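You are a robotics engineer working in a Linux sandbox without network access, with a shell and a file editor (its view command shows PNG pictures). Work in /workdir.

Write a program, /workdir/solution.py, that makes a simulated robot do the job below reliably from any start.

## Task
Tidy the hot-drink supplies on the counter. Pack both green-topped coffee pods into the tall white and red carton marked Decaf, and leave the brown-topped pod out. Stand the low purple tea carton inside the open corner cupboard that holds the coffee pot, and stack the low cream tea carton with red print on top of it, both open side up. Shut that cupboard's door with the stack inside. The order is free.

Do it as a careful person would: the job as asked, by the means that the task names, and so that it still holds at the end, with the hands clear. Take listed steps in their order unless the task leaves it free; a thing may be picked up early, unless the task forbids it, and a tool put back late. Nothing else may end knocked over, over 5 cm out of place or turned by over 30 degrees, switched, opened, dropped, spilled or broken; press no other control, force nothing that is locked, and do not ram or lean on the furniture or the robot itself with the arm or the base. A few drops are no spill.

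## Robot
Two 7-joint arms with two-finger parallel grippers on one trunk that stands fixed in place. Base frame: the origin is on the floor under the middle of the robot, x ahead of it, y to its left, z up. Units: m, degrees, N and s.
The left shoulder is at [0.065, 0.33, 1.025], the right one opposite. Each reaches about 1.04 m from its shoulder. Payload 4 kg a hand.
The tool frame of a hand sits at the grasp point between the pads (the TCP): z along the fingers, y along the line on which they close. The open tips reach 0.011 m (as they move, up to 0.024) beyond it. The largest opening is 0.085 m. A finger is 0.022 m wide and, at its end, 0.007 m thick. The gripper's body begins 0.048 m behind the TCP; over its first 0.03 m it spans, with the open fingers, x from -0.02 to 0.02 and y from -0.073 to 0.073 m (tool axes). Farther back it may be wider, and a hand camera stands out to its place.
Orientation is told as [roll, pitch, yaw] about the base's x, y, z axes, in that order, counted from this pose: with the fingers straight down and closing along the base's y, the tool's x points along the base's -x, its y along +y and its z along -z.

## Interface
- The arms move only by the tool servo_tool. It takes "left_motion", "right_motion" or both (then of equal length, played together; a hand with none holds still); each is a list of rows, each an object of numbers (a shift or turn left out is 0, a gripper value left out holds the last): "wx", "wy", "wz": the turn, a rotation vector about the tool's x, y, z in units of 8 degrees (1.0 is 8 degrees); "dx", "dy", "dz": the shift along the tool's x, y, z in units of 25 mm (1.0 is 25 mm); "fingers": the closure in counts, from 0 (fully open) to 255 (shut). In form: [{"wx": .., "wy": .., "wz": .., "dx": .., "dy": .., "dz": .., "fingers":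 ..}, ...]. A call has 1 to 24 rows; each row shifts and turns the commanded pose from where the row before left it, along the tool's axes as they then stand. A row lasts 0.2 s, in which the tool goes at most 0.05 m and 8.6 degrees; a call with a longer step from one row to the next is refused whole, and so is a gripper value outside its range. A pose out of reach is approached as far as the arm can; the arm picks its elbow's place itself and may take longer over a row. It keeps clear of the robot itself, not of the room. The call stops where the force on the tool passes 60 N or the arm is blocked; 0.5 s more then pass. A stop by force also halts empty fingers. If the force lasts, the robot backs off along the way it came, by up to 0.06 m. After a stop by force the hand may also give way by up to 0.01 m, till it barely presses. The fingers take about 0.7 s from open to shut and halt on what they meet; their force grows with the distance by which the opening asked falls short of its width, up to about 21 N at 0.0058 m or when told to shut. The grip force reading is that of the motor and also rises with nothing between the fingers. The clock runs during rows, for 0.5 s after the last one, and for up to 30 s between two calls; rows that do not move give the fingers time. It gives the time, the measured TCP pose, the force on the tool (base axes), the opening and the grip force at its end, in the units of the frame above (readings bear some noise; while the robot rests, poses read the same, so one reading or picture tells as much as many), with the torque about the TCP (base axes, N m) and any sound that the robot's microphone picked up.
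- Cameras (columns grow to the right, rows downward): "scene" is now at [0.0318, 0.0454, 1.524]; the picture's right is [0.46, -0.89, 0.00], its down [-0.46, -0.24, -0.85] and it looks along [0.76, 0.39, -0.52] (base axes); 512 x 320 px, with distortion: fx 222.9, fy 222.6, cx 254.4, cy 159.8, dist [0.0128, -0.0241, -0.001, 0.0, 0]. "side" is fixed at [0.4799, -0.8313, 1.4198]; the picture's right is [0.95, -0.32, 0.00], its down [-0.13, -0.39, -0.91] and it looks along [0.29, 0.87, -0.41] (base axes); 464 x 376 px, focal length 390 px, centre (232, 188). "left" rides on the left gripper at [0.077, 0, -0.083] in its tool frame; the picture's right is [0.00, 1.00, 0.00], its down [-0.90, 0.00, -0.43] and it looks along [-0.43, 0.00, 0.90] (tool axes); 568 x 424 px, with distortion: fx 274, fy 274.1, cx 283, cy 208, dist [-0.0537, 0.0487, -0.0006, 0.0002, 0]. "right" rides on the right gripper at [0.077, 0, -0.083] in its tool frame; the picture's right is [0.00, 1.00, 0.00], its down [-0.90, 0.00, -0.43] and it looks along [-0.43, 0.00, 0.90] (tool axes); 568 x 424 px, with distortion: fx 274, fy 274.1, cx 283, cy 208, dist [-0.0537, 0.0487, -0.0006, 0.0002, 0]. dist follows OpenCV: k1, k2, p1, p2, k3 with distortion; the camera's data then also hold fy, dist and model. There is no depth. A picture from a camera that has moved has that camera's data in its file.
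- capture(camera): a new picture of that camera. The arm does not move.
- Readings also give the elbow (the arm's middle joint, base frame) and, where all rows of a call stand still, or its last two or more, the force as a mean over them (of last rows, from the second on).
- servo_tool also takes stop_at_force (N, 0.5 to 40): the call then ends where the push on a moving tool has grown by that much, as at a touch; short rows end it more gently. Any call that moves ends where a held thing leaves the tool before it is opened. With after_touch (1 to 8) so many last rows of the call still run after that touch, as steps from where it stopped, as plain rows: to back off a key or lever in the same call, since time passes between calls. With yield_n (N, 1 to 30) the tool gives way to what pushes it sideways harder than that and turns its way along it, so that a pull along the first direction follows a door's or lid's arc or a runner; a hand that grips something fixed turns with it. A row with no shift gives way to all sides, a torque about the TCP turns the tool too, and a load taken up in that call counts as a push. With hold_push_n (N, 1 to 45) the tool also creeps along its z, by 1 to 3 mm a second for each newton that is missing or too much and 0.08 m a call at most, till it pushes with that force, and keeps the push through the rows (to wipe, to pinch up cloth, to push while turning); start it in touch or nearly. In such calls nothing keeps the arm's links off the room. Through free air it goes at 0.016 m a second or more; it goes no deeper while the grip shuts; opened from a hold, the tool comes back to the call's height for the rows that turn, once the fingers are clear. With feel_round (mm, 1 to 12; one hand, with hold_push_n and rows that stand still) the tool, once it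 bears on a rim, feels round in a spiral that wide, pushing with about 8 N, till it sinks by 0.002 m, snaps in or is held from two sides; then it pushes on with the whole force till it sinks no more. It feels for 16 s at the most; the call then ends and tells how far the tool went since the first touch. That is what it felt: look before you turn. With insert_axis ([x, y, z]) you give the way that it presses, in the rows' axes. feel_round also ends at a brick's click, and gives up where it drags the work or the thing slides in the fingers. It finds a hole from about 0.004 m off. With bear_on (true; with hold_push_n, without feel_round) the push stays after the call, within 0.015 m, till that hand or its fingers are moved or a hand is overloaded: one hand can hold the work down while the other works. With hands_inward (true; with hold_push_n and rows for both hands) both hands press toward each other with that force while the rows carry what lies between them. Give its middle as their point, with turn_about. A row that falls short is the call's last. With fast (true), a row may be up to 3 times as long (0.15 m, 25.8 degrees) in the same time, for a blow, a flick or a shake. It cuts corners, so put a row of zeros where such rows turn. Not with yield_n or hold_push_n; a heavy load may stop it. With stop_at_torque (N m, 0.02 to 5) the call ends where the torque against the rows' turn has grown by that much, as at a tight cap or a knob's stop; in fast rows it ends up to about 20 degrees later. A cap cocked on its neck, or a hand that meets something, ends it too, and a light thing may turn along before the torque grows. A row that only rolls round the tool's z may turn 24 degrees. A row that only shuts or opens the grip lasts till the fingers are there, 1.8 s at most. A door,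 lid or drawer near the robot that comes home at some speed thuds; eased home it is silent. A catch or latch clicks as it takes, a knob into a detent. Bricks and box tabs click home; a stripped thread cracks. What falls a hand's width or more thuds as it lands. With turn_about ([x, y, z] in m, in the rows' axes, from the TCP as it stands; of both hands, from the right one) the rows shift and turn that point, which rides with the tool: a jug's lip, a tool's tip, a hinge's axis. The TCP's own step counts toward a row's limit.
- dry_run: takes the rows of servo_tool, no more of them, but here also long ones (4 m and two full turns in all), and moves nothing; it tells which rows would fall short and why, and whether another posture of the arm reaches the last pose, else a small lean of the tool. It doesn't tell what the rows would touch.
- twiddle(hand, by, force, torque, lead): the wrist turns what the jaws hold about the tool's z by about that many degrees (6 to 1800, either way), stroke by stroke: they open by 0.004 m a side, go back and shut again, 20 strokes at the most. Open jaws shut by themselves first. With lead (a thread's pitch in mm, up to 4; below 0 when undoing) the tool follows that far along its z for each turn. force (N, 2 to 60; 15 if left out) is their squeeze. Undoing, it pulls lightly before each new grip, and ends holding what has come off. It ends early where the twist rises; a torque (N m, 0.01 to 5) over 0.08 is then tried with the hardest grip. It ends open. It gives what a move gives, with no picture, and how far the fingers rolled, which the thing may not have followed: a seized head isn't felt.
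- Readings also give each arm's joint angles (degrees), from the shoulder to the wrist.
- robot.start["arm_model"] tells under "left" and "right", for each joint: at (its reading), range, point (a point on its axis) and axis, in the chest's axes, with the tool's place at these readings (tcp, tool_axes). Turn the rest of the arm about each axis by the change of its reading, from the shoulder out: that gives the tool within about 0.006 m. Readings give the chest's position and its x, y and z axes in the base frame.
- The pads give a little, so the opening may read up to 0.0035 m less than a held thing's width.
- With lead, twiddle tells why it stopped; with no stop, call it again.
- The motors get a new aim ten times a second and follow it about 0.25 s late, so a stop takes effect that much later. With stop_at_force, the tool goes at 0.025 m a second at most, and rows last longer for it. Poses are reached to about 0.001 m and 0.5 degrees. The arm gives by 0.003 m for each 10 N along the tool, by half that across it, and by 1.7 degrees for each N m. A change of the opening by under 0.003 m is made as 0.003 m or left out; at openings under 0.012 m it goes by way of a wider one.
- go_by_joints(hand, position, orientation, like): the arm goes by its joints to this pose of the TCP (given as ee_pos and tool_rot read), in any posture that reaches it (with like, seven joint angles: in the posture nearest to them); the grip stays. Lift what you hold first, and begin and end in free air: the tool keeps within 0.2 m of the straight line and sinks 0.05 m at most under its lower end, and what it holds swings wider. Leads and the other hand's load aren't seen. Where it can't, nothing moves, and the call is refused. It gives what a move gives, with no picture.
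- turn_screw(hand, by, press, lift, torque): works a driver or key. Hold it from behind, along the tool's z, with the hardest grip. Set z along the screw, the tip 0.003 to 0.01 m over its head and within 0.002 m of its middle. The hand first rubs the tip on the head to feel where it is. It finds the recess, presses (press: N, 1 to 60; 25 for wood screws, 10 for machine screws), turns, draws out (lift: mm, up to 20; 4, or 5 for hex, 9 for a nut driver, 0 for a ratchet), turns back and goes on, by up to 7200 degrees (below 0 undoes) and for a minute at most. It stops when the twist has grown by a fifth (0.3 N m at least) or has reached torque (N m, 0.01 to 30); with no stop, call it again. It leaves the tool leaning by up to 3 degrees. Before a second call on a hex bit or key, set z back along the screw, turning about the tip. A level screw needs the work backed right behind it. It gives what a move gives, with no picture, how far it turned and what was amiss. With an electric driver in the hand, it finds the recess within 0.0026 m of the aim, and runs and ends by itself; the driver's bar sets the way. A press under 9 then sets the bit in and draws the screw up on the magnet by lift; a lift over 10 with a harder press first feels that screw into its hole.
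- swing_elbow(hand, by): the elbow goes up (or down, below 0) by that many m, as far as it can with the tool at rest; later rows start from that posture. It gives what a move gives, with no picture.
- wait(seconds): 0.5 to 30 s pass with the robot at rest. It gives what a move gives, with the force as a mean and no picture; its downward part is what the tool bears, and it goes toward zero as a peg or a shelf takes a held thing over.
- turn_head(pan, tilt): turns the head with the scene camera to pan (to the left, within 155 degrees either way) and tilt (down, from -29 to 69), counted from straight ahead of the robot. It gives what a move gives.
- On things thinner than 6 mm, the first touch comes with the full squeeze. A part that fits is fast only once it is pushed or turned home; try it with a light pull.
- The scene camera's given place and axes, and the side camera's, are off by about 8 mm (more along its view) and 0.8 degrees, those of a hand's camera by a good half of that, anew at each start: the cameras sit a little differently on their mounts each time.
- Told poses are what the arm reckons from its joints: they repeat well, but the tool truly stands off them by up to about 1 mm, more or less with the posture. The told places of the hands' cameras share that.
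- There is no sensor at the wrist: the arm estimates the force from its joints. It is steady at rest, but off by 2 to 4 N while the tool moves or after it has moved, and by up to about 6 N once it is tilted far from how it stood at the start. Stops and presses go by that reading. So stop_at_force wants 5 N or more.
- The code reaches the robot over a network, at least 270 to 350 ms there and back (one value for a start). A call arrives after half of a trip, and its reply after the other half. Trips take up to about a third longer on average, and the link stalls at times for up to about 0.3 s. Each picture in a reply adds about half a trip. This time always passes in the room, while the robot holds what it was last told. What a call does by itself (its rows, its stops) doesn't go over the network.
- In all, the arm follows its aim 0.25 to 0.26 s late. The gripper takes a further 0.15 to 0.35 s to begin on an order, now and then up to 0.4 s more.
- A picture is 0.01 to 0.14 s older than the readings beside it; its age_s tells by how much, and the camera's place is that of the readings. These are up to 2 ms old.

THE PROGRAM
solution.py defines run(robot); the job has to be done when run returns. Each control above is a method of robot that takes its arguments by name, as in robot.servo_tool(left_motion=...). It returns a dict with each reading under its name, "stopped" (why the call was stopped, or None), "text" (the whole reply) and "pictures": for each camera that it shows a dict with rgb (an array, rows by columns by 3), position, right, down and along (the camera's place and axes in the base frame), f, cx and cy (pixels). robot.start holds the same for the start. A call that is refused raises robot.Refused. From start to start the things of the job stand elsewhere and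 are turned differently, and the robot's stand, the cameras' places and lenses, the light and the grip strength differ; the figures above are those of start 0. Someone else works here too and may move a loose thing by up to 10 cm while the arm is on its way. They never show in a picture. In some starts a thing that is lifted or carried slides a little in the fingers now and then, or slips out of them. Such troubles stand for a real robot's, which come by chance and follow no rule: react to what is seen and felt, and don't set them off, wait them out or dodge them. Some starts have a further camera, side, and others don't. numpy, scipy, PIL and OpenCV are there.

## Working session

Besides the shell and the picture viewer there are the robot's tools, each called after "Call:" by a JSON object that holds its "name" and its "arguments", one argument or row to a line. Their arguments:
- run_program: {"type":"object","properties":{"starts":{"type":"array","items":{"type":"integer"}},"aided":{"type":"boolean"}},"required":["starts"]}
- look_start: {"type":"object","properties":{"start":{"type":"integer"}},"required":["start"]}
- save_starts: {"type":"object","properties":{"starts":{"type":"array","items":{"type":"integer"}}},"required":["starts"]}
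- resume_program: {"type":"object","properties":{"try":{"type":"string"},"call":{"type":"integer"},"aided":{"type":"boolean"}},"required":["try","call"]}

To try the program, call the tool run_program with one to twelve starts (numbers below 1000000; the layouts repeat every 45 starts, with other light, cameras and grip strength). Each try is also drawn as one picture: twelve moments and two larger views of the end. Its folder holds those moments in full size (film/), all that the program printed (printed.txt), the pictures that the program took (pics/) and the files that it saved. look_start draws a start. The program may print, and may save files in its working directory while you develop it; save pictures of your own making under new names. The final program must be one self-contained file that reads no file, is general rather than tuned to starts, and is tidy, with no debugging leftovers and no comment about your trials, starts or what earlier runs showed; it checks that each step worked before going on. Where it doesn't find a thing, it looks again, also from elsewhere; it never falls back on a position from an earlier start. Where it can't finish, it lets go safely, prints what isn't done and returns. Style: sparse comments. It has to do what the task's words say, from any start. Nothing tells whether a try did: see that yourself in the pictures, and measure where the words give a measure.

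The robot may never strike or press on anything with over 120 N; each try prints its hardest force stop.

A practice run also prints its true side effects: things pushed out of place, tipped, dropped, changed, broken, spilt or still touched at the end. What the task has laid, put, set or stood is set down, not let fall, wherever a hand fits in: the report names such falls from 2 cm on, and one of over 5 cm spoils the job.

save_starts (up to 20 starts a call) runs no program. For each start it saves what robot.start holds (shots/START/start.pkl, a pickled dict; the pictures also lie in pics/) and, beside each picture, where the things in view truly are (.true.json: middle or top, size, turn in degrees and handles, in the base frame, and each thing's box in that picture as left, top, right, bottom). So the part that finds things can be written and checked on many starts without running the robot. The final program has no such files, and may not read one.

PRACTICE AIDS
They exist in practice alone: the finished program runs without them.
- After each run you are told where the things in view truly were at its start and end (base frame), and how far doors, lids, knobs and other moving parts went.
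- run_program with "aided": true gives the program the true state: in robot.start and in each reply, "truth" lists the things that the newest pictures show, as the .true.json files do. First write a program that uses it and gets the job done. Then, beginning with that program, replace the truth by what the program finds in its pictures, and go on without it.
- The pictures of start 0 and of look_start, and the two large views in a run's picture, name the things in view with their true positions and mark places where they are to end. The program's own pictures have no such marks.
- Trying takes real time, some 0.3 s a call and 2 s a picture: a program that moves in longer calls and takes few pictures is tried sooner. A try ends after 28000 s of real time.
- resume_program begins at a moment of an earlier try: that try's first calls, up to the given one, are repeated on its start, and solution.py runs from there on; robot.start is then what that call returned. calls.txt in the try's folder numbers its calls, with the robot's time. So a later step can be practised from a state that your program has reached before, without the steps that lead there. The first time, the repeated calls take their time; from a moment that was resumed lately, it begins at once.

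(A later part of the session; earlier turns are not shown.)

```bash
cd /workdir; cat src/b_arm.py src/d_body.py
```

```text
def hand_balls(opening):
    """The wrist, gripper and hand camera as balls (x, y, z, radius) in the tool's frame."""
    tip = 0.011 + 0.013 * np.sqrt(max(0.0, 1 - opening / FULL_OPENING))
    balls = [(0, 0, z, 0.041) for z in (-0.26, -0.22, -0.18, -0.14, -0.11)]
    balls += [(0.082, 0, -0.096, 0.033), (-0.043, 0, -0.118, 0.024), (0, 0, -0.074, 0.026)]
    for side in (-1, 1):
        y = side * opening / 2
        balls += [(0.06, side * 0.024, -0.157, 0.03), (0, side * 0.044, -0.076, 0.026),
                  (0, y + side * 0.012, tip - 0.06, 0.02), (0, y + side * 0.006, tip - 0.036, 0.013)]
        balls += [(x, y + side * 0.0035, z, 0.0055) for x in (-0.007, 0.007) for z in (tip - 0.004, tip - 0.017)]
    return np.array(balls)


class Arm:
    """Kinematics of one arm; every method takes a batch of postures."""

    def __init__(self, start, hand):
        model = start["arm_model"][hand]
        chest = Pose(start["chest position"], np.transpose(start["chest axes"]))
        self.at, self.limits = np.radians(model["at"]), np.radians(model["range"]).T
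        self.points = chest(model["point"])
        self.axes = model["axis"] @ chest.R.T
        self.axes /= np.linalg.norm(self.axes, axis=1, keepdims=True)
        self.skews = np.array([np.cross(np.eye(3), axis) for axis in self.axes])
        self.tool = chest * Pose(model["tcp"], Rotation.from_matrix(np.transpose(model["tool_axes"])).as_matrix())
        self.shoulder = np.r_[self.points[0, :2], self.points[1, 2]]
        self.random = np.random.default_rng(0)

    def forward(self, q):
        change = np.atleast_2d(q) - self.at
        n = len(change)
        sin, versin = np.sin(change)[..., None, None], 1 - np.cos(change)[..., None, None]
        R, t = np.tile(np.eye(3), (n, 1, 1)), np.zeros((n, 3))
        points, axes = np.empty((2, n, 7, 3))
        for i, K in enumerate(self.skews):
            points[:, i], axes[:, i] = R @ self.points[i] + t, R @ self.axes[i]
            R = R @ (np.eye(3) + sin[:, i] * K + versin[:, i] * (K @ K))
            t = points[:, i] - R @ self.points[i]
        return R @ self.tool.p + t, R @ self.tool.R, points, axes

    def pose(self, q):
        p, R, _, _ = self.forward(q)
        return Pose(p[0], R[0])

    def converge(self, q, error, rows, iterations):
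        """Damped least-norm steps on the chosen rows of the tool's shift and turn."""
        q = np.array(q, float, ndmin=2)
        weight = np.array([1, 1, 1, 0.3, 0.3, 0.3])[rows]
        for k in range(iterations + 1):
            p, R, points, axes = self.forward(q)
            e = error(p, R)[:, rows] * weight
            if k == iterations:
                return q, np.linalg.norm(e, axis=1)
            Jt = np.concatenate([np.cross(axes, p[:, None] - points), axes], 2)[..., rows] * weight
            step = (Jt @ np.linalg.solve(Jt.transpose(0, 2, 1) @ Jt + 2e-4 * np.eye(len(rows)), e[..., None]))[..., 0]
            step *= 0.45 / np.maximum(0.45, abs(step).max(1, keepdims=True))
            q = np.clip(q + step, self.limits[0] + 0.04, self.limits[1] - 0.04)

    def solve(self, p, R, q, iterations):
        def error(at, axes):
            return np.c_[p - at, rotvec_of(R @ axes.transpose(0, 2, 1))]
        return self.converge(q, error, list(range(6)), iterations)

    def level(self, q, up, z):
        """The nearest postures that keep the tool's vector up upright, with the tool at height z."""
        def error(at, axes):
            return np.c_[(z - at[:, 2])[:, None] * UP, np.cross(axes @ up, UP)]
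        return self.converge(q, error, [2, 3, 4], 6)

    def postures(self, poses, near, count):
        """Postures that reach the poses, with the index of the pose that each reaches."""
        index = np.repeat(np.arange(len(poses)), count)
        p, R = np.array([pose.p for pose in poses])[index], np.array([pose.R for pose in poses])[index]
        out = p - 0.3 * R[:, :, 2] - self.shoulder
        seeds = self.random.normal([0, 0.3, 0, 1.5, 0, 0.5, 0], [0.7, 0.4, 0.8, 0.3, 1.3, 0.8, 1.0], (len(p), 7))
        seeds[:, 0] += np.arctan2(out[:, 1], out[:, 0]) * np.sign(self.axes[0, 2])
        seeds[::count] = near
        within = np.linalg.norm(out, axis=1) < 0.76
        if not within.any():
            return seeds[:0], index[:0]
        q, error = self.solve(p[within], R[within], np.clip(seeds[within], *self.limits), 22)
        return q[error < 3e-4], index[within][error < 3e-4]

    def link_balls(self, points):
        upper = points[:, None, 1] + np.linspace(0.3, 1, 5)[:, None] * (points[:, None, 3] - points[:, None, 1])
        fore = points[:, None, 3] + np.linspace(0.2, 1, 5)[:, None] * (points[:, None, 5] - points[:, None, 3])
        return np.concatenate([upper, fore], 1), np.array([0.06, 0.055, 0.06, 0.065, 0.072, 0.06, 0.05, 0.045, 0.05, 0.056])

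    def balls(self, q, opening):
        p, R, points, _ = self.forward(q)
        centres, radii = self.link_balls(points)
        hand = hand_balls(opening)
        return np.r_[np.c_[centres[0], radii], np.c_[Pose(p[0], R[0])(hand[:, :3]), hand[:, 3]]]

    def blocks(self, q):
        """This arm as an obstacle for the other one."""
        p, R, points, _ = self.forward(q)
        centres, radii = self.link_balls(points)
        hand = Pose(p[0], R[0])([(0, 0, -0.23), (0.025, 0, -0.16), (0.035, 0, -0.09), (0, 0, -0.03)])
        return [post(c, r, r) for c, r in zip([*centres[0], *hand], [*radii, 0.05, 0.08, 0.085, 0.065])]

    def strain(self, q):
        """Grows near joint limits and singular postures."""
        slack = np.minimum(q - self.limits[0], self.limits[1] - q)
        return ((np.maximum(0, 1 - slack / 0.3) ** 2).sum(1) + 0.6 * np.maximum(0, 1 - abs(q[:, 5]) / 0.4)
                + np.maximum(0, 1 - q[:, 3] / 0.5))

    def trace(self, path, shift, angle):
        """The tool's poses along a path of postures, in even steps."""
        p, R, _, _ = self.forward(path)
        twists = np.linalg.norm(rotvec_of(R[:-1].transpose(0, 2, 1) @ R[1:]), axis=1)
        gone = np.r_[0, np.maximum(np.linalg.norm(np.diff(p, axis=0), axis=1) / shift, twists / angle).cumsum()]
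        marks = np.linspace(0, gone[-1], int(gone[-1]) + 2)[1:]
        return [Pose(*pose) for pose in zip(*self.forward(np.transpose([np.interp(marks, gone, joint) for joint in path.T]))[:2])]


class Space:
    """The room that one arm has: obstacles, the hand's shape and what it holds."""

    def __init__(self, arm, furniture, loose, opening, load=()):
        self.arm, self.furniture, self.loose = arm, furniture, loose
        self.hand = hand_balls(opening)
        self.tool = np.array([*self.hand, *load])

    def room(self, q):
        """The least gap of each posture, less what the furniture and the arm's links want besides."""
        p, R, points, _ = self.arm.forward(q)
        links, link_radii = self.arm.link_balls(points)
        tool = p[:, None] + self.tool[:, :3] @ R.transpose(0, 2, 1)
        centres, radii = np.concatenate([links, tool], 1), np.r_[link_radii + 0.008, self.tool[:, 3]]
        own = len(link_radii) + len(self.hand)
        trunk = [post(self.arm.shoulder - 0.14 * UP, 0.06, 0.2), post((-0.02, 0, 1.2), 0.11, 0.45)]
        folded = np.linalg.norm(tool[:, 2:8, None] - links[:, None, :4], axis=-1).min((1, 2)) - 0.11
        return np.min([clearance(self.furniture, centres, radii) - 0.008, clearance(self.loose, centres, radii),
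                       (centres[:, :own, 2] - radii[:own]).min(1) - COUNTER_Z + 0.004, folded,
                       clearance(trunk[:1], centres[:, 7:], radii[7:]), clearance(trunk[1:], centres, radii)], 0)

    def track(self, q, legs):
        """Follows straight legs (a list of poses for each posture); gives the ends, least room and strain."""
        least, strain = self.room(q), self.arm.strain(q)
        for goals in zip(*legs):
            p0, R0, _, _ = self.arm.forward(q)
            shift = np.array([goal.p for goal in goals]) - p0
            w = rotvec_of(R0.transpose(0, 2, 1) @ np.array([goal.R for goal in goals]))
            n = int(np.ceil(max(np.linalg.norm(shift, axis=1).max() / 0.02, np.linalg.norm(w, axis=1).max() / 0.1, 1)))
            for k in range(1, n + 1):
                q, error = self.arm.solve(p0 + shift * k / n, R0 @ turn(w * k / n), q, 3)
                least = np.minimum(least, np.where(error < 1e-3, self.room(q), -1))
                strain = np.maximum(strain, self.arm.strain(q))
        return q, least, strain

    def route(self, q0, q1, margin, up=None, over=None):
        """Postures from q0 to q1. With up, the load stays upright, and over(places, axes) tells where it may go."""
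        arm = self.arm
        ends, tips = self.room([q0, q1]) - 0.003, arm.forward([q0, q1])[0]

        def legs(starts, stops):
            starts, stops = np.broadcast_arrays(np.atleast_2d(starts), np.atleast_2d(stops))
            n = int(np.clip(abs(stops - starts).max() / 0.04, 4, 70))
            paths, good = np.linspace(starts, stops, n, axis=1), np.ones((len(starts), n), bool)
            if up is not None:
                heights = np.linspace(arm.forward(starts)[0][:, 2], arm.forward(stops)[0][:, 2], n, axis=1)
                upright, error = arm.level(paths.reshape(-1, 7), up, heights.ravel())
                paths[:, 1:-1], good = upright.reshape(paths.shape)[:, 1:-1], error.reshape(good.shape) < 0.006
                good[:, 1:] &= abs(np.diff(paths, axis=1)).max(2) < 0.3
            tcp, axes, _, _ = arm.forward(paths.reshape(-1, 7))
            wanted = np.minimum(margin, (ends + 0.15 * np.linalg.norm(tcp[:, None] - tips, axis=2)).min(1))
            free = (self.room(paths.reshape(-1, 7)) >= wanted) & (over(tcp, axes) if over else True)
            length = (abs(np.diff(paths, axis=1)).max(2) + 3 * np.linalg.norm(np.diff(tcp.reshape(-1, n, 3), axis=1), axis=2)).sum(1)
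            return paths, np.where((good & free.reshape(good.shape)).all(1), length, np.inf)

        def leaves(tree):
            return np.array([length for length, _ in tree]), np.array([path[-1] for _, path in tree])

        trees, tried = ([(0.0, q0[None])], [(0.0, q1[None])]), set()
        for spread in (0, 0.25, 0.5, 0.5, 0.7, 0.7, 0.9):
            share = np.clip(arm.random.uniform(-0.2, 1.2, (120, 1)), 0, 1)
            vias = q0 + share * (q1 - q0) + arm.random.normal(0, spread, (120, 7)) * arm.random.uniform(0.3, 1, (120, 1))
            vias = np.clip(vias, arm.limits[0] + 0.3, arm.limits[1] - 0.3)
            if up is not None:
                heights = tips[0, 2] + share[:, 0] * (tips[1, 2] - tips[0, 2]) + arm.random.uniform(0, 0.25 * spread, 120)
                vias = arm.level(vias, up, heights)[0]
            vias = vias[self.room(vias) > min(margin, ends.min())]
            for tree in trees if spread and len(vias) else ():
                gone, nodes = leaves(tree)
                parent = (0.5 * gone[:, None] + 2 * abs(nodes[:, None] - vias).max(2)).argmin(0)
                tree += [(gone[i] + length, np.vstack([tree[i][1], path]))
                         for i, path, length in zip(parent, *legs(nodes[parent], vias)) if length < np.inf]
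            (out, out_nodes), (back, back_nodes) = map(leaves, trees)
            guess = out[:, None] + 3 * abs(out_nodes[:, None] - back_nodes).max(2) + back
            pairs = [pair for pair in zip(*np.unravel_index(np.argsort(guess, axis=None)[:900], guess.shape)) if pair not in tried][:80]
            if pairs:
                tried.update(pairs)
                i, j = np.transpose(pairs)
                across, length = legs(out_nodes[i], back_nodes[j])
                k = np.argmin(out[i] + length + back[j])
                if length[k] < np.inf:
                    return np.vstack([trees[0][i[k]][1], across[k], trees[1][j[k]][1][::-1]])
        return None

    def corners(self, path):
        """Drops the postures that lie on the straight way between their neighbours."""
        kept, i = [], 0
        tcp = self.arm.forward(path)[0]
        while i < len(path) - 1:
            for j in range(len(path) - 1, i, -1):
                chord = path[j] - path[i]
                share = np.clip((path[i:j + 1] - path[i]) @ chord / (chord @ chord + 1e-12), 0, 1)
                straight = path[i] + share[:, None] * chord
                if abs(straight - path[i:j + 1]).max() < 0.05 and \
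                        abs(self.arm.forward(straight)[0] - tcp[i:j + 1]).max() < 0.007:
                    break
            kept.append(path[j])
            i = j
        return kept


class Body:
    """The robot's controls, with the latest readings."""

    def __init__(self, robot):
        self.robot = robot
        self.readings = dict(robot.start)
        self.arms = {hand: Arm(robot.start, hand) for hand in HANDS}

    def call(self, control, **arguments):
        reply = getattr(self.robot, control)(**arguments)
        self.readings.update(reply)
        return reply

    def pose(self, hand):
        turned = Rotation.from_euler("xyz", self.readings[hand + "_tool_rot"], degrees=True)
        return Pose(self.readings[hand + "_ee_pos"], turned.as_matrix() @ FINGERS_DOWN)

    def posture(self, hand):
        return np.radians(self.readings[hand + "_joint angles"])

    def opening(self, hand):
        return self.readings[hand + "_opening"]

    def force(self, hand):
        return np.array(self.readings[hand + "_force"])

    def follow(self, hand, poses, **options):
        """One row to each pose; tells why the arm was stopped, if it was."""
        rows, last = [], self.pose(hand)
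        for pose in poses:
            step = last.inv() * pose
            values = np.r_[step.p / 0.025, np.degrees(rotvec_of(step.R)) / 8]
            rows.append(dict(zip(("dx", "dy", "dz", "wx", "wy", "wz"), map(float, values))))
            last = pose
        for first in range(0, len(rows), 24):
            stopped = self.call("servo_tool", **{hand + "_motion": rows[first:first + 24]}, **options)["stopped"]
            if stopped:
                return stopped
        return None

    def glide(self, hand, goal, step=0.015, **options):
        return self.follow(hand, self.pose(hand).steps_to(goal, step, 0.08), **options)

    def swing(self, hand, q, splits=3):
        """Goes straight in joint space, in halves where the whole way is refused."""
        pose = self.arms[hand].pose(q)
        angles = Rotation.from_matrix(pose.R @ FINGERS_DOWN).as_euler("xyz", degrees=True)
        try:
            stopped = self.call("go_by_joints", hand=hand, position=pose.p.tolist(), orientation=angles.tolist(),
                                like=np.degrees(q).tolist())["stopped"]
        except self.robot.Refused as refusal:
            stopped = f"{refusal}; nothing moved"
        if stopped and "nothing moved" in stopped and splits:
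            return self.swing(hand, (self.posture(hand) + q) / 2, splits - 1) or self.swing(hand, q, splits - 1)
        return stopped

    def set_jaws(self, hand, opening):
        counts = np.interp(opening, (0, FULL_OPENING), (255, 0))
        self.call("servo_tool", **{hand + "_motion": [{"fingers": int(round(counts))}]})
        return self.opening(hand)
```

```bash
cd /workdir; cat src/c1_view.py src/c2_fit.py
```

```text
def blur(image, sigma):
    return cv2.GaussianBlur(image, (0, 0), sigma)


class Grid:
    """A level raster over a frame: rows along its x, columns along its y."""

    def __init__(self, frame, xs, ys, cell):
        self.frame, self.cell, self.low = frame, cell, np.array([xs[0], ys[0]])
        self.shape = (int((xs[1] - xs[0]) / cell), int((ys[1] - ys[0]) / cell))

    def points(self, z, cells=None):
        cells = np.moveaxis(np.indices(self.shape), 0, -1) if cells is None else np.asarray(cells)
        return self.frame(np.concatenate([self.low + cells * self.cell, np.full((*cells.shape[:-1], 1), z)], -1))

    def fill(self, corners):
        cells = (self.frame.inv()(corners)[:, :2] - self.low) / self.cell
        return cv2.fillPoly(np.zeros(self.shape, np.uint8), [np.int32(np.round(cells[:, ::-1] * 16))], 1, shift=4) > 0


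class View:
    """One picture with its camera; mount is the camera's estimated shift and turn on its bracket."""

    def __init__(self, camera, picture, mount, balls):
        self.camera, self.mount = camera, mount
        self.rgb = np.float32(picture["rgb"])
        axes = np.column_stack([picture["right"], picture["down"], picture["along"]])
        self.told = Pose(picture["position"], Rotation.from_matrix(axes).as_matrix())
        self.focal = np.array([picture["f"], picture.get("fy", picture["f"])])
        self.centre = np.array([picture["cx"], picture["cy"]])
        self.dist = np.array(picture.get("dist", np.zeros(5)), float)
        self.clear = self.unhidden(balls)

    @property
    def pose(self):
        return self.told * Pose(self.mount[:3], turn(self.mount[3:]))

    def project(self, points):
        local = self.pose.inv()(points)
        depth = np.maximum(local[..., 2], 1e-3)
        x, y = local[..., 0] / depth, local[..., 1] / depth
        r = np.minimum(x * x + y * y, 2.2)
        k1, k2, p1, p2, k3 = self.dist
        gain = 1 + r * (k1 + r * (k2 + r * k3))
        bent = np.stack([x * gain + p2 * (r + 2 * x * x) + 2 * p1 * x * y,
                         y * gain + p1 * (r + 2 * y * y) + 2 * p2 * x * y], -1)
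        return np.where(local[..., 2:] > 1e-3, np.clip(bent * self.focal + self.centre, -1e4, 1e4), -1e4)

    def sights(self, pixels):
        """Lines of sight in the camera's own axes."""
        K = np.array([[self.focal[0], 0, self.centre[0]], [0, self.focal[1], self.centre[1]], [0, 0, 1]])
        flat = cv2.undistortPointsIter(np.float64(pixels).reshape(-1, 1, 2), K, self.dist, None, None, (3, 20, 1e-8))
        return np.c_[flat[:, 0], np.ones(len(flat))]

    def onto(self, pixels, z):
        pose = self.pose
        rays = self.sights(pixels) @ pose.R.T
        return pose.p + rays * (z - pose.p[2]) / np.minimum(rays[:, 2:], -1e-3)

    def unhidden(self, balls):
        """The pixels that the robot itself does not cover."""
        rows, columns = self.rgb.shape[:2]
        rays = self.sights(np.moveaxis(np.mgrid[2:rows:4, 2:columns:4][::-1], 0, -1))
        rays /= np.linalg.norm(rays, axis=1, keepdims=True)
        centres = self.pose.inv()(balls[:, :3])
        beyond = (centres ** 2).sum(1) - balls[:, 3] ** 2
        hit = (rays @ centres[beyond > 0].T > np.sqrt(beyond[beyond > 0])).any(1)
        hidden = cv2.resize(np.float32(hit.reshape(len(range(2, rows, 4)), -1)), (columns, rows)) > 0.3
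        if self.camera in HANDS:
            grey = blur(self.rgb.mean(2), 1.5)
            dark = cv2.morphologyEx(np.uint8(grey < 0.42 * np.percentile(grey, 75)), cv2.MORPH_OPEN, np.ones((9, 9)))
            near = cv2.dilate(np.uint8(hidden), np.ones((41, 41)))
            hidden |= cv2.dilate(dark & near, np.ones((7, 7))) > 0
        clear = np.zeros((rows, columns), np.float32)
        clear[2:-2, 2:-2] = ~hidden[2:-2, 2:-2]
        return clear

    @staticmethod
    def at(image, pixels):
        pixels = np.float32(pixels)
        return cv2.remap(image, pixels.reshape(-1, *pixels.shape[-2:]), None, cv2.INTER_LINEAR).reshape(
            pixels.shape[:-1] + image.shape[2:])

    def sees(self, points):
        return self.at(self.clear, self.project(points)) > 0.5

    def plan(self, grid, z):
        """The picture as it would lie on the level z, and where it shows that level."""
        pixels = self.project(grid.points(z))
        return self.at(self.rgb, pixels), self.at(self.clear, pixels) > 0.9

    @cached_property
    def colours(self):
        """Masks of the colours that tell the things apart, after taking out the camera's cast."""
        soft = blur(self.rgb, 0.7)
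        r, g, b = np.moveaxis(soft, 2, 0)
        stone = (self.clear > 0) & (r > b) & (r < 1.35 * g) & (r < 1.9 * b) & (g > 60) & (r < 245)
        gain = np.median(soft[stone] / g[stone][:, None], 0) if stone.sum() > 3000 else GRANITE_TINT
        r, g, b = np.moveaxis(soft * np.clip(GRANITE_TINT / gain, 0.85, 1.2), 2, 0) + 4
        masks = dict(green=(g > 1.2 * r + 2) & (g > 1.04 * b) & (g < 3.2 * b) & (g > 30),
                     brown=(r > 1.55 * g) & (g > 1.2 * b) & (r < 3.2 * g) & (r > 55),
                     purple=(b > 1.3 * g) & (r > 1.1 * g) & (b > 0.95 * r))
        return {name: np.float32(mask) * self.clear for name, mask in masks.items()}

    @cached_property
    def edges(self):
        """Fields of doubled edge direction, from sharp to blurred; speckle averages out in them."""
        soft = blur(np.sqrt(self.rgb + 4), 0.8)
        gx, gy = (cv2.Sobel(soft, cv2.CV_32F, *order, scale=1 / 8) for order in ((1, 0), (0, 1)))
        xx, yy, xy = (gx * gx).sum(2), (gy * gy).sum(2), (gx * gy).sum(2)
        scale = self.clear / (cv2.dilate(xx + yy, np.ones((5, 5))) + 0.12)
        field = np.dstack([(xx - yy) * scale, 2 * xy * scale])
        return {sigma: blur(field, sigma) * max(1, 0.8 * sigma) for sigma in (0.6, 1.5, 3, 6)}


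def speckle(image, shown, sigma):
    """Strength of spots, as against plain faces and straight edges."""
    grey = blur(np.log(image.mean(2) + 12), 0.7)
    inner = np.float32(cv2.erode(np.uint8(shown), np.ones((5, 5))))
    gx, gy = (cv2.Sobel(grey, cv2.CV_32F, *order, scale=1 / 8) * inner for order in ((1, 0), (0, 1)))
    size = np.hypot(gx, gy) + 0.03
    weight = blur(inner, sigma) + 1e-3
    xx, yy, xy = (blur(a * b / size ** 2, sigma) / weight for a, b in ((gx, gx), (gy, gy), (gx, gy)))
    return np.sqrt(np.maximum(0, xx + yy - np.hypot(xx - yy, 2 * xy))), inner > 0


class Wire:
    """Straight edges as rows of points. An edge given with its two faces' normals shows only when they let it."""

    def __init__(self, edges, spacing):
        rows = []
        for a, b, *faces in edges:
            a, b = np.array(a, float), np.array(b, float)
            n = max(1, round(np.linalg.norm(b - a) / spacing))
            first, second, crease = faces or (UP, -UP, True)
            rows += [np.r_[a + (b - a) * (k + 0.5) / n, (b - a) / n, first, second, crease] for k in range(n)]
        self.points, self.steps, self.first, self.second, crease = np.split(np.array(rows), [3, 6, 9, 12], 1)
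        self.crease = crease[:, 0] > 0

    def facing(self, eye):
        first, second = (((eye - self.points) * normal).sum(1) > 0 for normal in (self.first, self.second))
        return np.where(self.crease, first | second, first != second)

    def match(self, views, pose, moves, sigma):
        """How well the edges lie on the pictures' edges after each move, and how much of them is in sight."""
        R, p = pose.R @ turn(moves[:, 3:]), pose(moves[:, :3])
        total, length, share = np.zeros(len(moves)), 0.0, 0.0
        for view in views:
            facing = self.facing(pose.inv()(view.pose.p))
            shown = facing & view.sees(pose(self.points))
            if shown.sum() < 4:
                continue
            points = self.points[shown]
            along = view.project(pose(points + self.steps[shown])) - view.project(pose(points))
            angle, weight = 2 * np.arctan2(along[:, 1], along[:, 0]), np.minimum(np.hypot(*along.T), 8)
            field = view.at(view.edges[sigma], view.project(p[:, None] + points @ R.transpose(0, 2, 1)))
            total -= field[..., 0] @ (weight * np.cos(angle)) + field[..., 1] @ (weight * np.sin(angle))
            length += weight.sum()
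            share += shown.sum() / facing.sum()
        return total / (length + 40), share

    def score(self, views, pose):
        return self.match(views, pose, np.zeros((1, 6)), 0.6)[0][0]

    def fit(self, views, pose, freedom, sigmas=(3, 1.5, 0.6), count=120):
        """Searches round the pose along the rows of freedom (shift and turn, in its own axes)."""
        random, freedom = np.random.default_rng(0), np.array(freedom, float)
        spread = np.eye(len(freedom))
        for sigma in np.repeat(sigmas, 3):
            tries = random.normal(size=(count, len(freedom))) @ spread.T
            tries[0] = 0
            best = tries[np.argsort(-self.match(views, pose, tries @ freedom, sigma)[0])[:max(6, count // 12)]]
            centre = np.average(best, 0, 0.7 ** np.arange(len(best)))
            spread = np.linalg.cholesky((best - centre).T @ (best - centre) / len(best) + 0.2 * spread @ spread.T)
            move = centre @ freedom
            pose = pose * Pose(move[:3], turn(move[3:]))
        return pose, self.score(views, pose)


def sliding(pose, shift, angle):
    """The freedom of a thing that stays on its support."""
    rows = np.diag([shift, shift, 0, 0, 0, angle])[[0, 1, 5]]
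    return np.c_[rows[:, :3] @ pose.R, rows[:, 3:] @ pose.R]


def carton_wire(size, rim):
    """An open carton whose walls lean inward above a shoulder."""
    corners = np.array([(1, 1, 0), (-1, 1, 0), (-1, -1, 0), (1, -1, 0)]) / 2
    rings = [corners * size * scale + UP * size[2] * z for scale, z in ((0.985, -0.5), (0.975, 0.17), ((*rim, 1), 0.5))]
    normals = [np.cross(np.roll(low, -1, 0) - low, high - low) for low, high in zip(rings, rings[1:])]
    edges = []
    for k in range(4):
        after = (k + 1) % 4
        edges += [(rings[0][k], rings[0][after], -UP, normals[0][k], True),
                  (rings[1][k], rings[1][after], normals[0][k], normals[1][k], False),
                  (rings[2][k], rings[2][after], normals[1][k], UP, True)]
        edges += [(rings[i][k], rings[i + 1][k], normals[i][k], normals[i][k - 1], True) for i in (0, 1)]
    return Wire(edges, 0.007)


def room_wire():
    worktop, door = Pose.flat(*WORKTOP), Room(Pose.flat(0, 0, 0)).door()
    right, left = OPENING_Y
    edges = [((-0.003, y, SHELF_Z), (-0.003, y, OPENING_TOP)) for y in (left, right, right - 0.018, right - 0.025)]
    edges += [((-0.002, right, z), (-0.002, left, z)) for z in (COUNTER_Z, SHELF_Z, OPENING_TOP)]
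    outline = np.c_[WORKTOP_OUTLINE, np.full(len(WORKTOP_OUTLINE), COUNTER_Z)]
    edges += [worktop(outline[[i, j]]) for i, j in ((0, 1), (1, 2), (-1, 0), (-3, -2))]
    edges += [worktop([(0.62, y, 0.988) for y in (-0.73, 0.18)]), worktop([(0.305, y, 1.314) for y in (-0.34, 0.17)]),
              door([(x, DOOR_FACES[1], DOOR_Z[0]) for x in (0, DOOR_WIDTH)])]
    return Wire(edges, 0.025)


def guess_cupboard(views):
    """Matches the worktop's outline to where the pictures show granite, then the furniture's edges to theirs."""
    grid = Grid(Pose.flat(0, 0, 0), (-0.5, 1.5), (-1.3, 1.3), 0.004)
    best, looks = np.zeros((2, *grid.shape), np.float32)
    for view in views:
        strength, shown = speckle(*view.plan(grid, COUNTER_Z), 4)
        if shown.sum() > 500:
            best = np.maximum(best, shown * strength / np.percentile(strength[shown], 92))
            looks += shown
    evidence = np.clip((best - 0.72) * 5, -1, 1) * (looks > 0)
    evidence = cv2.resize(evidence, None, fx=0.5, fy=0.5, interpolation=cv2.INTER_AREA)
    coarse = Grid(grid.frame, (-0.5, 1.5), (-1.3, 1.3), 0.008)
    stencil = Grid(grid.frame, (-1.2, 1.2), (-1.2, 1.2), 0.008)
    padded = cv2.copyMakeBorder(evidence, *[stencil.shape[0] // 2] * 4, cv2.BORDER_CONSTANT)
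    outline = np.c_[WORKTOP_OUTLINE, np.zeros(len(WORKTOP_OUTLINE))]
    beside = np.array([(0.55, -0.733, 0), *outline[:4], (-0.95, -1.0, 0), (0.55, -1.0, 0)])
    shelf = np.array([*outline[6:8], (0.6, 0.45, 0), (0.3, 0.8, 0)])
    found = []
    for yaw in np.radians(np.arange(-120, 121, 1.5)):
        frame = Pose.flat(0, 0, yaw)
        top = stencil.fill(frame(outline))
        bare = stencil.fill(frame(beside)) | stencil.fill(frame(shelf))
        near_top, near_bare = (cv2.dilate(np.uint8(mask), np.ones((31, 31))) > 0 for mask in (top, bare))
        weights = np.float32(top * np.where(near_bare, 1, 0.2) - 1.0 * (bare & near_top & ~top))
        scores = cv2.matchTemplate(padded, weights, cv2.TM_CCORR)[:coarse.shape[0], :coarse.shape[1]]
        places = coarse.points(0)
        stand = -places @ frame.R
        scores[(stand[..., 0] > -0.15) | (stand[..., 1] > 0.1)] = -np.inf
        cell = np.unravel_index(scores.argmax(), scores.shape)
        found.append((scores[cell], *places[cell][:2], yaw))
    return Pose.flat(*max(found)[1:]) * Pose.flat(*WORKTOP).inv()


def fit_cupboard(views, cupboard, reach):
    wire = room_wire()
    fits = [wire.fit(views, cupboard, sliding(cupboard, reach * part, 2 * reach * part), sigmas, 300)
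            for part, sigmas in ((1, (6, 3, 1.5, 0.6)), (1, (3, 1.5, 0.6)), (0.4, (1.5, 0.6)))]
    return max(fits, key=lambda fit: fit[1])


class Calibration:
    """Finds how the cameras sit on their mounts, from granite specks that several pictures share."""

    def __init__(self):
        self.mounts, self.seen, self.pairs = {}, [], []

    def mount(self, camera):
        return self.mounts.setdefault(camera, np.zeros(6))

    def add(self, view, room):
        grid = Grid(room.worktop, (-0.3, 0.6), (-0.73, 0.5), 0.0018)
        image, shown = view.plan(grid, COUNTER_Z)
        shown &= grid.fill(room.worktop(np.c_[WORKTOP_OUTLINE, np.zeros(len(WORKTOP_OUTLINE))]))
        keys, traits = cv2.SIFT_create(1500).detectAndCompute(np.uint8(image.mean(2)), np.uint8(shown))
        if len(keys) < 30:
            return
        spots = grid.points(COUNTER_Z, [key.pt[::-1] for key in keys])
        sights = view.sights(view.project(spots))
        for other, other_spots, other_sights, other_traits in self.seen:
            pairs = np.array([(a.queryIdx, a.trainIdx) for a, b in cv2.BFMatcher().knnMatch(traits, other_traits, k=2)
                              if a.distance < 0.75 * b.distance], int).reshape(-1, 2)
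            pairs = pairs[np.linalg.norm(spots[pairs[:, 0]] - other_spots[pairs[:, 1]], axis=1) < 0.04]
            if len(pairs) >= 12:
                pairs = pairs[::len(pairs) // 50 + 1]
                self.pairs.append(((view, sights[pairs[:, 0]]), (other, other_sights[pairs[:, 1]])))
        self.seen.append((view, spots, sights, traits))

    def solve(self):
        def misses(values):
            for mount, part in zip(self.mounts.values(), values.reshape(-1, 6)):
                mount[:] = part
            poses = {view: view.pose for view, *_ in self.seen}
            out = [values / np.tile(np.repeat([0.006, 0.012], 3), len(self.mounts))]
            for pair in self.pairs:
                rays = [(poses[view].p, sights @ poses[view].R.T) for view, sights in pair]
                first, second = (eye + ray * (COUNTER_Z - eye[2]) / ray[:, 2:] for eye, ray in rays)
                out.append((first - second)[:, :2].ravel() / 0.0012)
            return np.concatenate(out)
        start = np.concatenate(list(self.mounts.values()))
        misses(least_squares(misses, start, loss="soft_l1", x_scale=0.01, max_nfev=25).x)
```

```bash
cd /workdir; cat src/e_plan.py src/f_goals.py
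```

```text
@dataclass
class Grip:
    tool: Pose
    jaws: float
    widths: tuple
    cost: float


@dataclass
class Way:
    """Poses to pass in straight legs, with the postures at the first and the last."""
    poses: list
    cost: float
    aim: object = None
    first: np.ndarray = None
    last: np.ndarray = None
    spaces: list = None
    margin: float = 0.0


@dataclass
class Hold:
    hand: str
    thing: Thing
    seat: Pose
    grip: Grip


@dataclass
class Stroke:
    """A push with shut fingers on the door's outer face; slants are the fingers' angles to its normal."""
    start: float
    end: float
    radius: float
    height: float
    pitch: float
    roll: float
    slants: tuple

    def pose(self, room, angle, gap=0.0):
        door = room.door(angle)
        slant = np.interp(angle, (self.end, self.start), self.slants[::-1])
        R = aim(door.yaw + np.pi / 2 + slant, self.pitch, self.roll)
        tips = hand_balls(0)[-4:] * (1, 0, 1, 1) + (0, 0, 0, 0.002)
        reach = (tips[:, :3] @ R.T @ door.R[:, 1] + tips[:, 3]).max()
        return Pose(door((self.radius, DOOR_FACES[0] - reach - gap, self.height)), R)


def ahead_of(tool):
    """The level direction in which the hand faces."""
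    return np.cross(UP, tool.R[:, 1]) / np.linalg.norm(tool.R[:2, 1])


def spun(pose, about, angle):
    R = turn(UP * angle)
    return Pose(about + R @ (pose.p - about), R @ pose.R)


def pick_poses(tool):
    """Stand-off, above the grip, the grip, lifted."""
    return [tool.shifted(0.075 * UP - 0.04 * ahead_of(tool)), tool.shifted(0.055 * UP), tool, tool.shifted(LIFT * UP)]


def pod_grips(pod, shoulder):
    facing = bearing(pod.pose.p - shoulder)
    grips = []
    for swerve, pitch in itertools.product(np.radians(np.arange(-100, 101, 20)), np.radians([88, 74, 60, 48, 38, 28, 20])):
        R = aim(facing + swerve, pitch)
        grips.append(Grip(Pose(pod.top - 0.005 * R[:, 2], R), 0.078, (0.036, 0.054), 0.3 * abs(pitch - 1.0) + 0.1 * abs(swerve)))
    return grips


def width_grips(carton):
    """Across the carton near one end, with the palm just clear of its rim."""
    grips = []
    for end, pitch in itertools.product((0, np.pi), np.radians([25, 32, 39, 46, 55, 70, 88])):
        yaw, below = carton.pose.yaw + end, 0.027
        inward = min(0.07, (0.033 - below * np.sin(pitch)) / np.cos(pitch))
        at = carton.top - below * UP + (inward - TEA_SIZE[0] / 2) * heading(yaw)
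        grips.append(Grip(Pose(at, aim(yaw, pitch)), FULL_OPENING, (0.053, 0.071), 0.5 * abs(pitch - 0.68)))
    return grips


def wall_grips(carton):
    """On an end wall, with one finger inside the carton."""
    grips = []
    for end, side, pitch in itertools.product((-1, 1), (-1, 1), np.radians([30, 45, 60, 80])):
        yaw = carton.pose.yaw + side * np.pi / 2
        below = np.interp(pitch, np.radians([30, 45, 80]), (-0.004, 0, 0.006))
        at = carton.top + end * 0.066 * heading(carton.pose.yaw) - below * UP - 0.004 * np.cos(pitch) * heading(yaw)
        lean = turn(-0.09 * end * heading(carton.pose.yaw + np.pi / 2))
        grips.append(Grip(Pose(at, lean @ aim(yaw, pitch)), 0.04, (0.001, 0.012), 0.8 + 0.8 * abs(pitch - 1.0)))
    return grips


class Planner:
    """Chooses grips, postures and routes among the furniture and the things as they were last seen."""

    def __init__(self, body, scene):
        self.body, self.scene = body, scene
        self.rests, self.parkings = {}, {}

    def space(self, hand, jaws, without=(), load=(), door=None, actual=False):
        """Unless actual, the other arm is taken to have gone to its rest."""
        room, other = self.scene.room, other_hand(hand)
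        arm = self.body.arms[other].blocks(self.body.posture(other) if actual else self.rests[other])
        loose = [thing.block() for thing in self.scene.things if thing not in without] + self.scene.unseen()
        return Space(self.body.arms[hand], room.blocks() + room.door_blocks(door) + arm, loose, jaws, load)

    def firm_grips(self, thing, hand):
        return pod_grips(thing, self.body.arms[hand].shoulder) if thing.is_pod else width_grips(thing)

    def any_grips(self, thing, hand):
        return self.firm_grips(thing, hand) + ([] if thing.is_pod else wall_grips(thing))

    def feasible(self, hand, ways, spaces, near, seeds=10, margin=0.004):
        """The ways that the arm can follow, cheapest first; spaces holds the room for each leg."""
        arm = self.body.arms[hand]
        first, index = arm.postures([way.poses[0] for way in ways], near, seeds) if ways else ((), ())
        if not len(first):
            return []
        q, least, strain = first, spaces[0].room(first), arm.strain(first)
        for leg, space in enumerate([None, *spaces][:len(ways[0].poses)]):
            if leg:
                q, room, tight = space.track(q, [[ways[i].poses[leg]] for i in index])
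                least, strain = np.minimum(least, room), np.maximum(strain, tight)
            good = (least > margin) & (strain < 1.1)
            if not good.any():
                return []
            first, index, q, least, strain = first[good], index[good], q[good], least[good], strain[good]
        cost = 1.5 * strain + 40 * np.maximum(0, 0.02 - least) + 0.08 * abs(first - near).sum(1)
        found = [Way(ways[i].poses, ways[i].cost + c, ways[i].aim, a, b, spaces, margin)
                 for i, c, a, b in zip(index, cost, first, q)]
        return sorted(found, key=lambda way: way.cost)

    def works_from(self, hand, way, q):
        """Whether the way can also be followed from this posture at its first pose."""
        found = self.feasible(hand, [way], way.spaces, q, 1, 0.6 * way.margin)
        return bool(found) and abs(found[0].first - q).max() < 0.1

    def choose_rests(self):
        for hand, side in zip(HANDS, (0.33, -0.42)):
            ways = [Way([Pose((x, side + y, z), aim(0, np.radians(pitch)))], abs(x - 0.31) + abs(y))
                    for x in (0.26, 0.31, 0.36) for y in (-0.06, 0, 0.06) for z in (1.25, 1.3) for pitch in (65, 85)]
            space = self.space(hand, FULL_OPENING, actual=True)
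            found = self.feasible(hand, ways, [space], self.body.posture(hand), 6, 0.05)
            self.rests[hand] = found[0].first if found else self.body.posture(hand)
            self.parkings[hand] = found[:1]

    def viewpoints(self, hand, target, facing, distance, pitch):
        ways = []
        for swerve, dip, back in itertools.product((-0.6, -0.3, 0, 0.3, 0.6), (-0.25, 0, 0.25, 0.5), (0, 0.07, 0.14)):
            R = aim(facing + swerve, pitch + dip)
            ways.append(Way([Pose(target - R @ ((distance + back) * SIGHT + CAMERA_AT), R)], 1.5 * abs(swerve) + abs(dip) + 2 * back))
        return self.feasible(hand, ways, [self.space(hand, FULL_OPENING)], self.body.posture(hand), 6, 0.04)

    def picks(self, hand, thing, grips):
        found = []
        for jaws in {grip.jaws for grip in grips}:
            ways = [Way(pick_poses(grip.tool), grip.cost, grip) for grip in grips if grip.jaws == jaws]
            found += self.feasible(hand, ways, [self.space(hand, jaws, [thing])] * 3, self.body.posture(hand))
        return sorted(found, key=lambda way: way.cost)

    def places(self, hand, thing, tool, goal, near, instead_of=None):
        """Ways to bring the thing, held by a tool at that pose, to the goal."""
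        held, load = thing.pose.inv() * tool, thing.balls(tool)
        ways = [Way(goal.poses(spot * held), cost, spot) for spot, cost in goal.spots(thing)]
        bare = self.space(hand, goal.jaws, [thing, instead_of, goal.support])
        return self.feasible(hand, ways, [self.space(hand, goal.jaws, [thing, instead_of], load), bare, bare], near, 6)

    def carry(self, hand, thing, tool, q0, q1):
        """A route that keeps the thing upright and over the worktop."""
        room = self.scene.room
        middle = tool.inv()(thing.pose.p)
        space = self.space(hand, FULL_OPENING, [thing], thing.balls(tool))
        return space, space.route(q0, q1, 0.015, tool.R.T @ UP, lambda p, R: room.inset(p + R @ middle) > 0.01)

    def transfer(self, thing, grips_for, goal, tries=8):
        """The cheapest hand and pick from which the thing can also be brought to the goal."""
        options = [(way.cost, hand, way) for hand in HANDS if goal.within_reach(self.body.arms[hand])
                   for way in self.picks(hand, thing, grips_for(thing, hand))]
        plans, hopeless = [], set()
        for cost, hand, pick in sorted(options, key=lambda option: option[0]):
            tool = pick.aim.tool
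            kind = (hand, round(tool.R[2, 2], 2), pick.aim.jaws, 0 if thing.is_pod else id(pick.aim))
            if kind in hopeless:
                continue
            if len(plans) >= tries or plans and cost > min(plan[0] for plan in plans):
                break
            places = self.places(hand, thing, tool, goal, pick.last)
            if not places:
                hopeless.add(kind)
            plans += [(cost + place.cost, hand, pick, place) for place in places[:1]]
        for cost, hand, pick, place in sorted(plans, key=lambda plan: plan[0]):
            there = self.space(hand, pick.aim.jaws).route(self.body.posture(hand), pick.first, 0.02)
            if there is not None and self.carry(hand, thing, pick.aim.tool, pick.last, place.first)[1] is not None:
                return hand, pick
        return None

    def free_spots(self, thing, xs, ys, yaws):
        """Upright poses on the worktop that leave room round the thing."""
        room, others = self.scene.room, [t.block() for t in self.scene.things if t is not thing]
        shape = Thing(thing.kind, Pose.flat(0, 0, 0)).balls(Pose.flat(0, 0, 0))
        spots = [room.worktop * Pose.flat(x, y, yaw, COUNTER_Z + thing.size[2] / 2) for x in xs for y in ys for yaw in yaws]
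        gaps = clearance(others + room.door_blocks(), np.array([spot(shape[:, :3]) for spot in spots]), shape[:, 3])
        return [(spot, 5 * max(0, 0.1 - gap)) for spot, gap in zip(spots, gaps)
                if gap > 0.035 and room.inset(spot(shape[:, :3])).min() > 0.04]

    def stations(self, thing, goal):
        """Places on the worktop from which a hand can take the thing on to its goal."""
        standing = Thing(thing.kind, Pose.flat(*thing.pose.p[:2], 0, COUNTER_Z + thing.size[2] / 2))
        finishes = []
        for hand in HANDS:
            for grip in {round(grip.tool.R[2, 2], 2): grip for grip in self.firm_grips(standing, hand)}.values():
                places = self.places(hand, standing, grip.tool, goal, self.rests[hand], thing)
                finishes += [(grip.cost + place.cost, hand, grip, place.first) for place in places[:1]]
        if not finishes:
            return []
        _, hand, grip, near = min(finishes, key=lambda finish: finish[0])
        spots = self.free_spots(thing, (0.1, 0.17, 0.24), np.arange(-0.52, 0.06, 0.08), np.radians(np.arange(0, 360, 20)))
        ways = [Way(pick_poses(spot * standing.pose.inv() * grip.tool), cost, spot) for spot, cost in spots]
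        best = {}
        for way in self.feasible(hand, ways, [self.space(hand, grip.jaws, [thing])] * 3, near, 3, 0.015):
            best.setdefault(id(way.aim), (way.aim, way.cost))
        return list(best.values())[:40]

    def stack_headings(self):
        """Headings for the lower carton that leave a hand room to set the upper one on it."""
        cupboard, headings = self.scene.room.cupboard, []
        for swerve in np.radians([-24, -12, 0, 12, 24]):
            upper = Thing("cream", cupboard * Pose.flat(*STACK_SPOT, swerve, SHELF_Z + 1.5 * TEA_SIZE[2]))
            ways = [Way(OnShelf(self.scene, []).poses(grip.tool), 0) for grip in width_grips(upper)[:2]]
            if any(self.feasible(hand, ways, [self.space(hand, FULL_OPENING, self.scene.things)] * 3, self.rests[hand], 10, 0.012)
                   for hand in HANDS):
                headings.append(swerve)
        return headings or [0]

    def door_stroke(self):
        """The hand and way that push the door shut, or else a good part of the way."""
        room = self.scene.room
        start, options = room.door_angle, []
        for end in (0, 0.45 * start):
            angles = np.linspace(start, end, 2 + int((start - end) / 0.15))
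            ways = []
            for spot, pitch, roll, *slants in itertools.product(((0.34, 1.06), (0.34, 1.12), (0.275, 0.99)), (0.2, 0.5, 0.65, 0.8),
                                                                (0, 0.8, 1.57, -1.57), (0, 0.5, 1.0, 1.2), (-0.45, 0, 0.3)):
                stroke = Stroke(start, end, *spot, pitch, roll, slants)
                poses = [stroke.pose(room, start, 0.04), *(stroke.pose(room, angle) for angle in angles), stroke.pose(room, end, 0.06)]
                ways.append(Way(poses, 0.2 * np.abs(slants).sum() + 3 * (0.34 - spot[0]) + 0.8 * (end > 0), stroke))
            for hand in HANDS:
                spaces = [self.space(hand, 0, door=angle - 0.08) for angle in (*angles, end)]
                options += [(hand, way) for way in self.feasible(hand, ways, spaces, self.body.posture(hand), 6, 0.006)]
        for hand, way in sorted(options, key=lambda option: option[1].cost)[:40]:
            if self.space(hand, 0).route(self.body.posture(hand), way.first, 0.012) is not None:
                return hand, way
        raise Failed("there is no way to push the door")


class Goal:
    """Where a thing is to be let go. Its poses run: stand-off, above the spot, at it, hand withdrawn."""
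    support, rests, jaws, stand_off = None, True, FULL_OPENING, 0.02

    def __init__(self, scene, centre):
        self.scene, self.centre = scene, centre

    @property
    def frame(self):
        return self.support.pose if self.support else self.scene.room.cupboard

    def within_reach(self, arm):
        return np.linalg.norm(self.centre - arm.shoulder) < 1.1

    def poses(self, tool):
        ahead = ahead_of(tool)
        return [tool.shifted(0.04 * UP - self.stand_off * ahead), tool.shifted(0.028 * UP), tool,
                tool.shifted(0.065 * UP - 0.02 * ahead)]


class IntoDecaf(Goal):
    rests, jaws, stand_off = False, 0.062, 0.07

    def __init__(self, scene):
        self.support = scene.find("decaf")
        super().__init__(scene, self.support.top)

    def spots(self, pod):
        return [(Pose(self.support.top + 0.002 * UP, turn(UP * yaw) @ pod.pose.R), 0)
                for yaw in np.radians(np.arange(0, 360, 20))]

    def poses(self, tool):
        ahead = ahead_of(tool)
        return [tool.shifted(0.06 * UP - self.stand_off * ahead), tool.shifted(0.045 * UP), tool,
                tool.shifted(0.06 * UP - 0.02 * ahead)]


class OnShelf(Goal):
    stand_off = 0.19

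    def __init__(self, scene, headings):
        super().__init__(scene, scene.room.cupboard((*STACK_SPOT, SHELF_Z + TEA_SIZE[2] / 2)))
        self.headings = headings

    def spots(self, carton):
        return [(Pose(self.centre, self.scene.room.cupboard.R @ turn(UP * (swerve + end))), abs(swerve))
                for swerve in self.headings for end in (0, np.pi)]


class OnPurple(Goal):
    stand_off = 0.19

    def __init__(self, scene):
        self.support = scene.find("purple")
        super().__init__(scene, self.support.top)

    def spots(self, carton):
        return [(self.support.pose * Pose.flat(0, 0, end, TEA_SIZE[2]), 0) for end in (0, np.pi)]


class OnWorktop(Goal):
    def __init__(self, scene, choices):
        super().__init__(scene, choices[0][0].p)
        self.choices = choices

    def within_reach(self, arm):
        return True

    def spots(self, thing):
        turns = np.radians((0, 90, 180, 270) if thing.is_pod else (0, 180))
        return [(spot * Pose.flat(0, 0, angle), cost) for spot, cost in self.choices for angle in turns]
```

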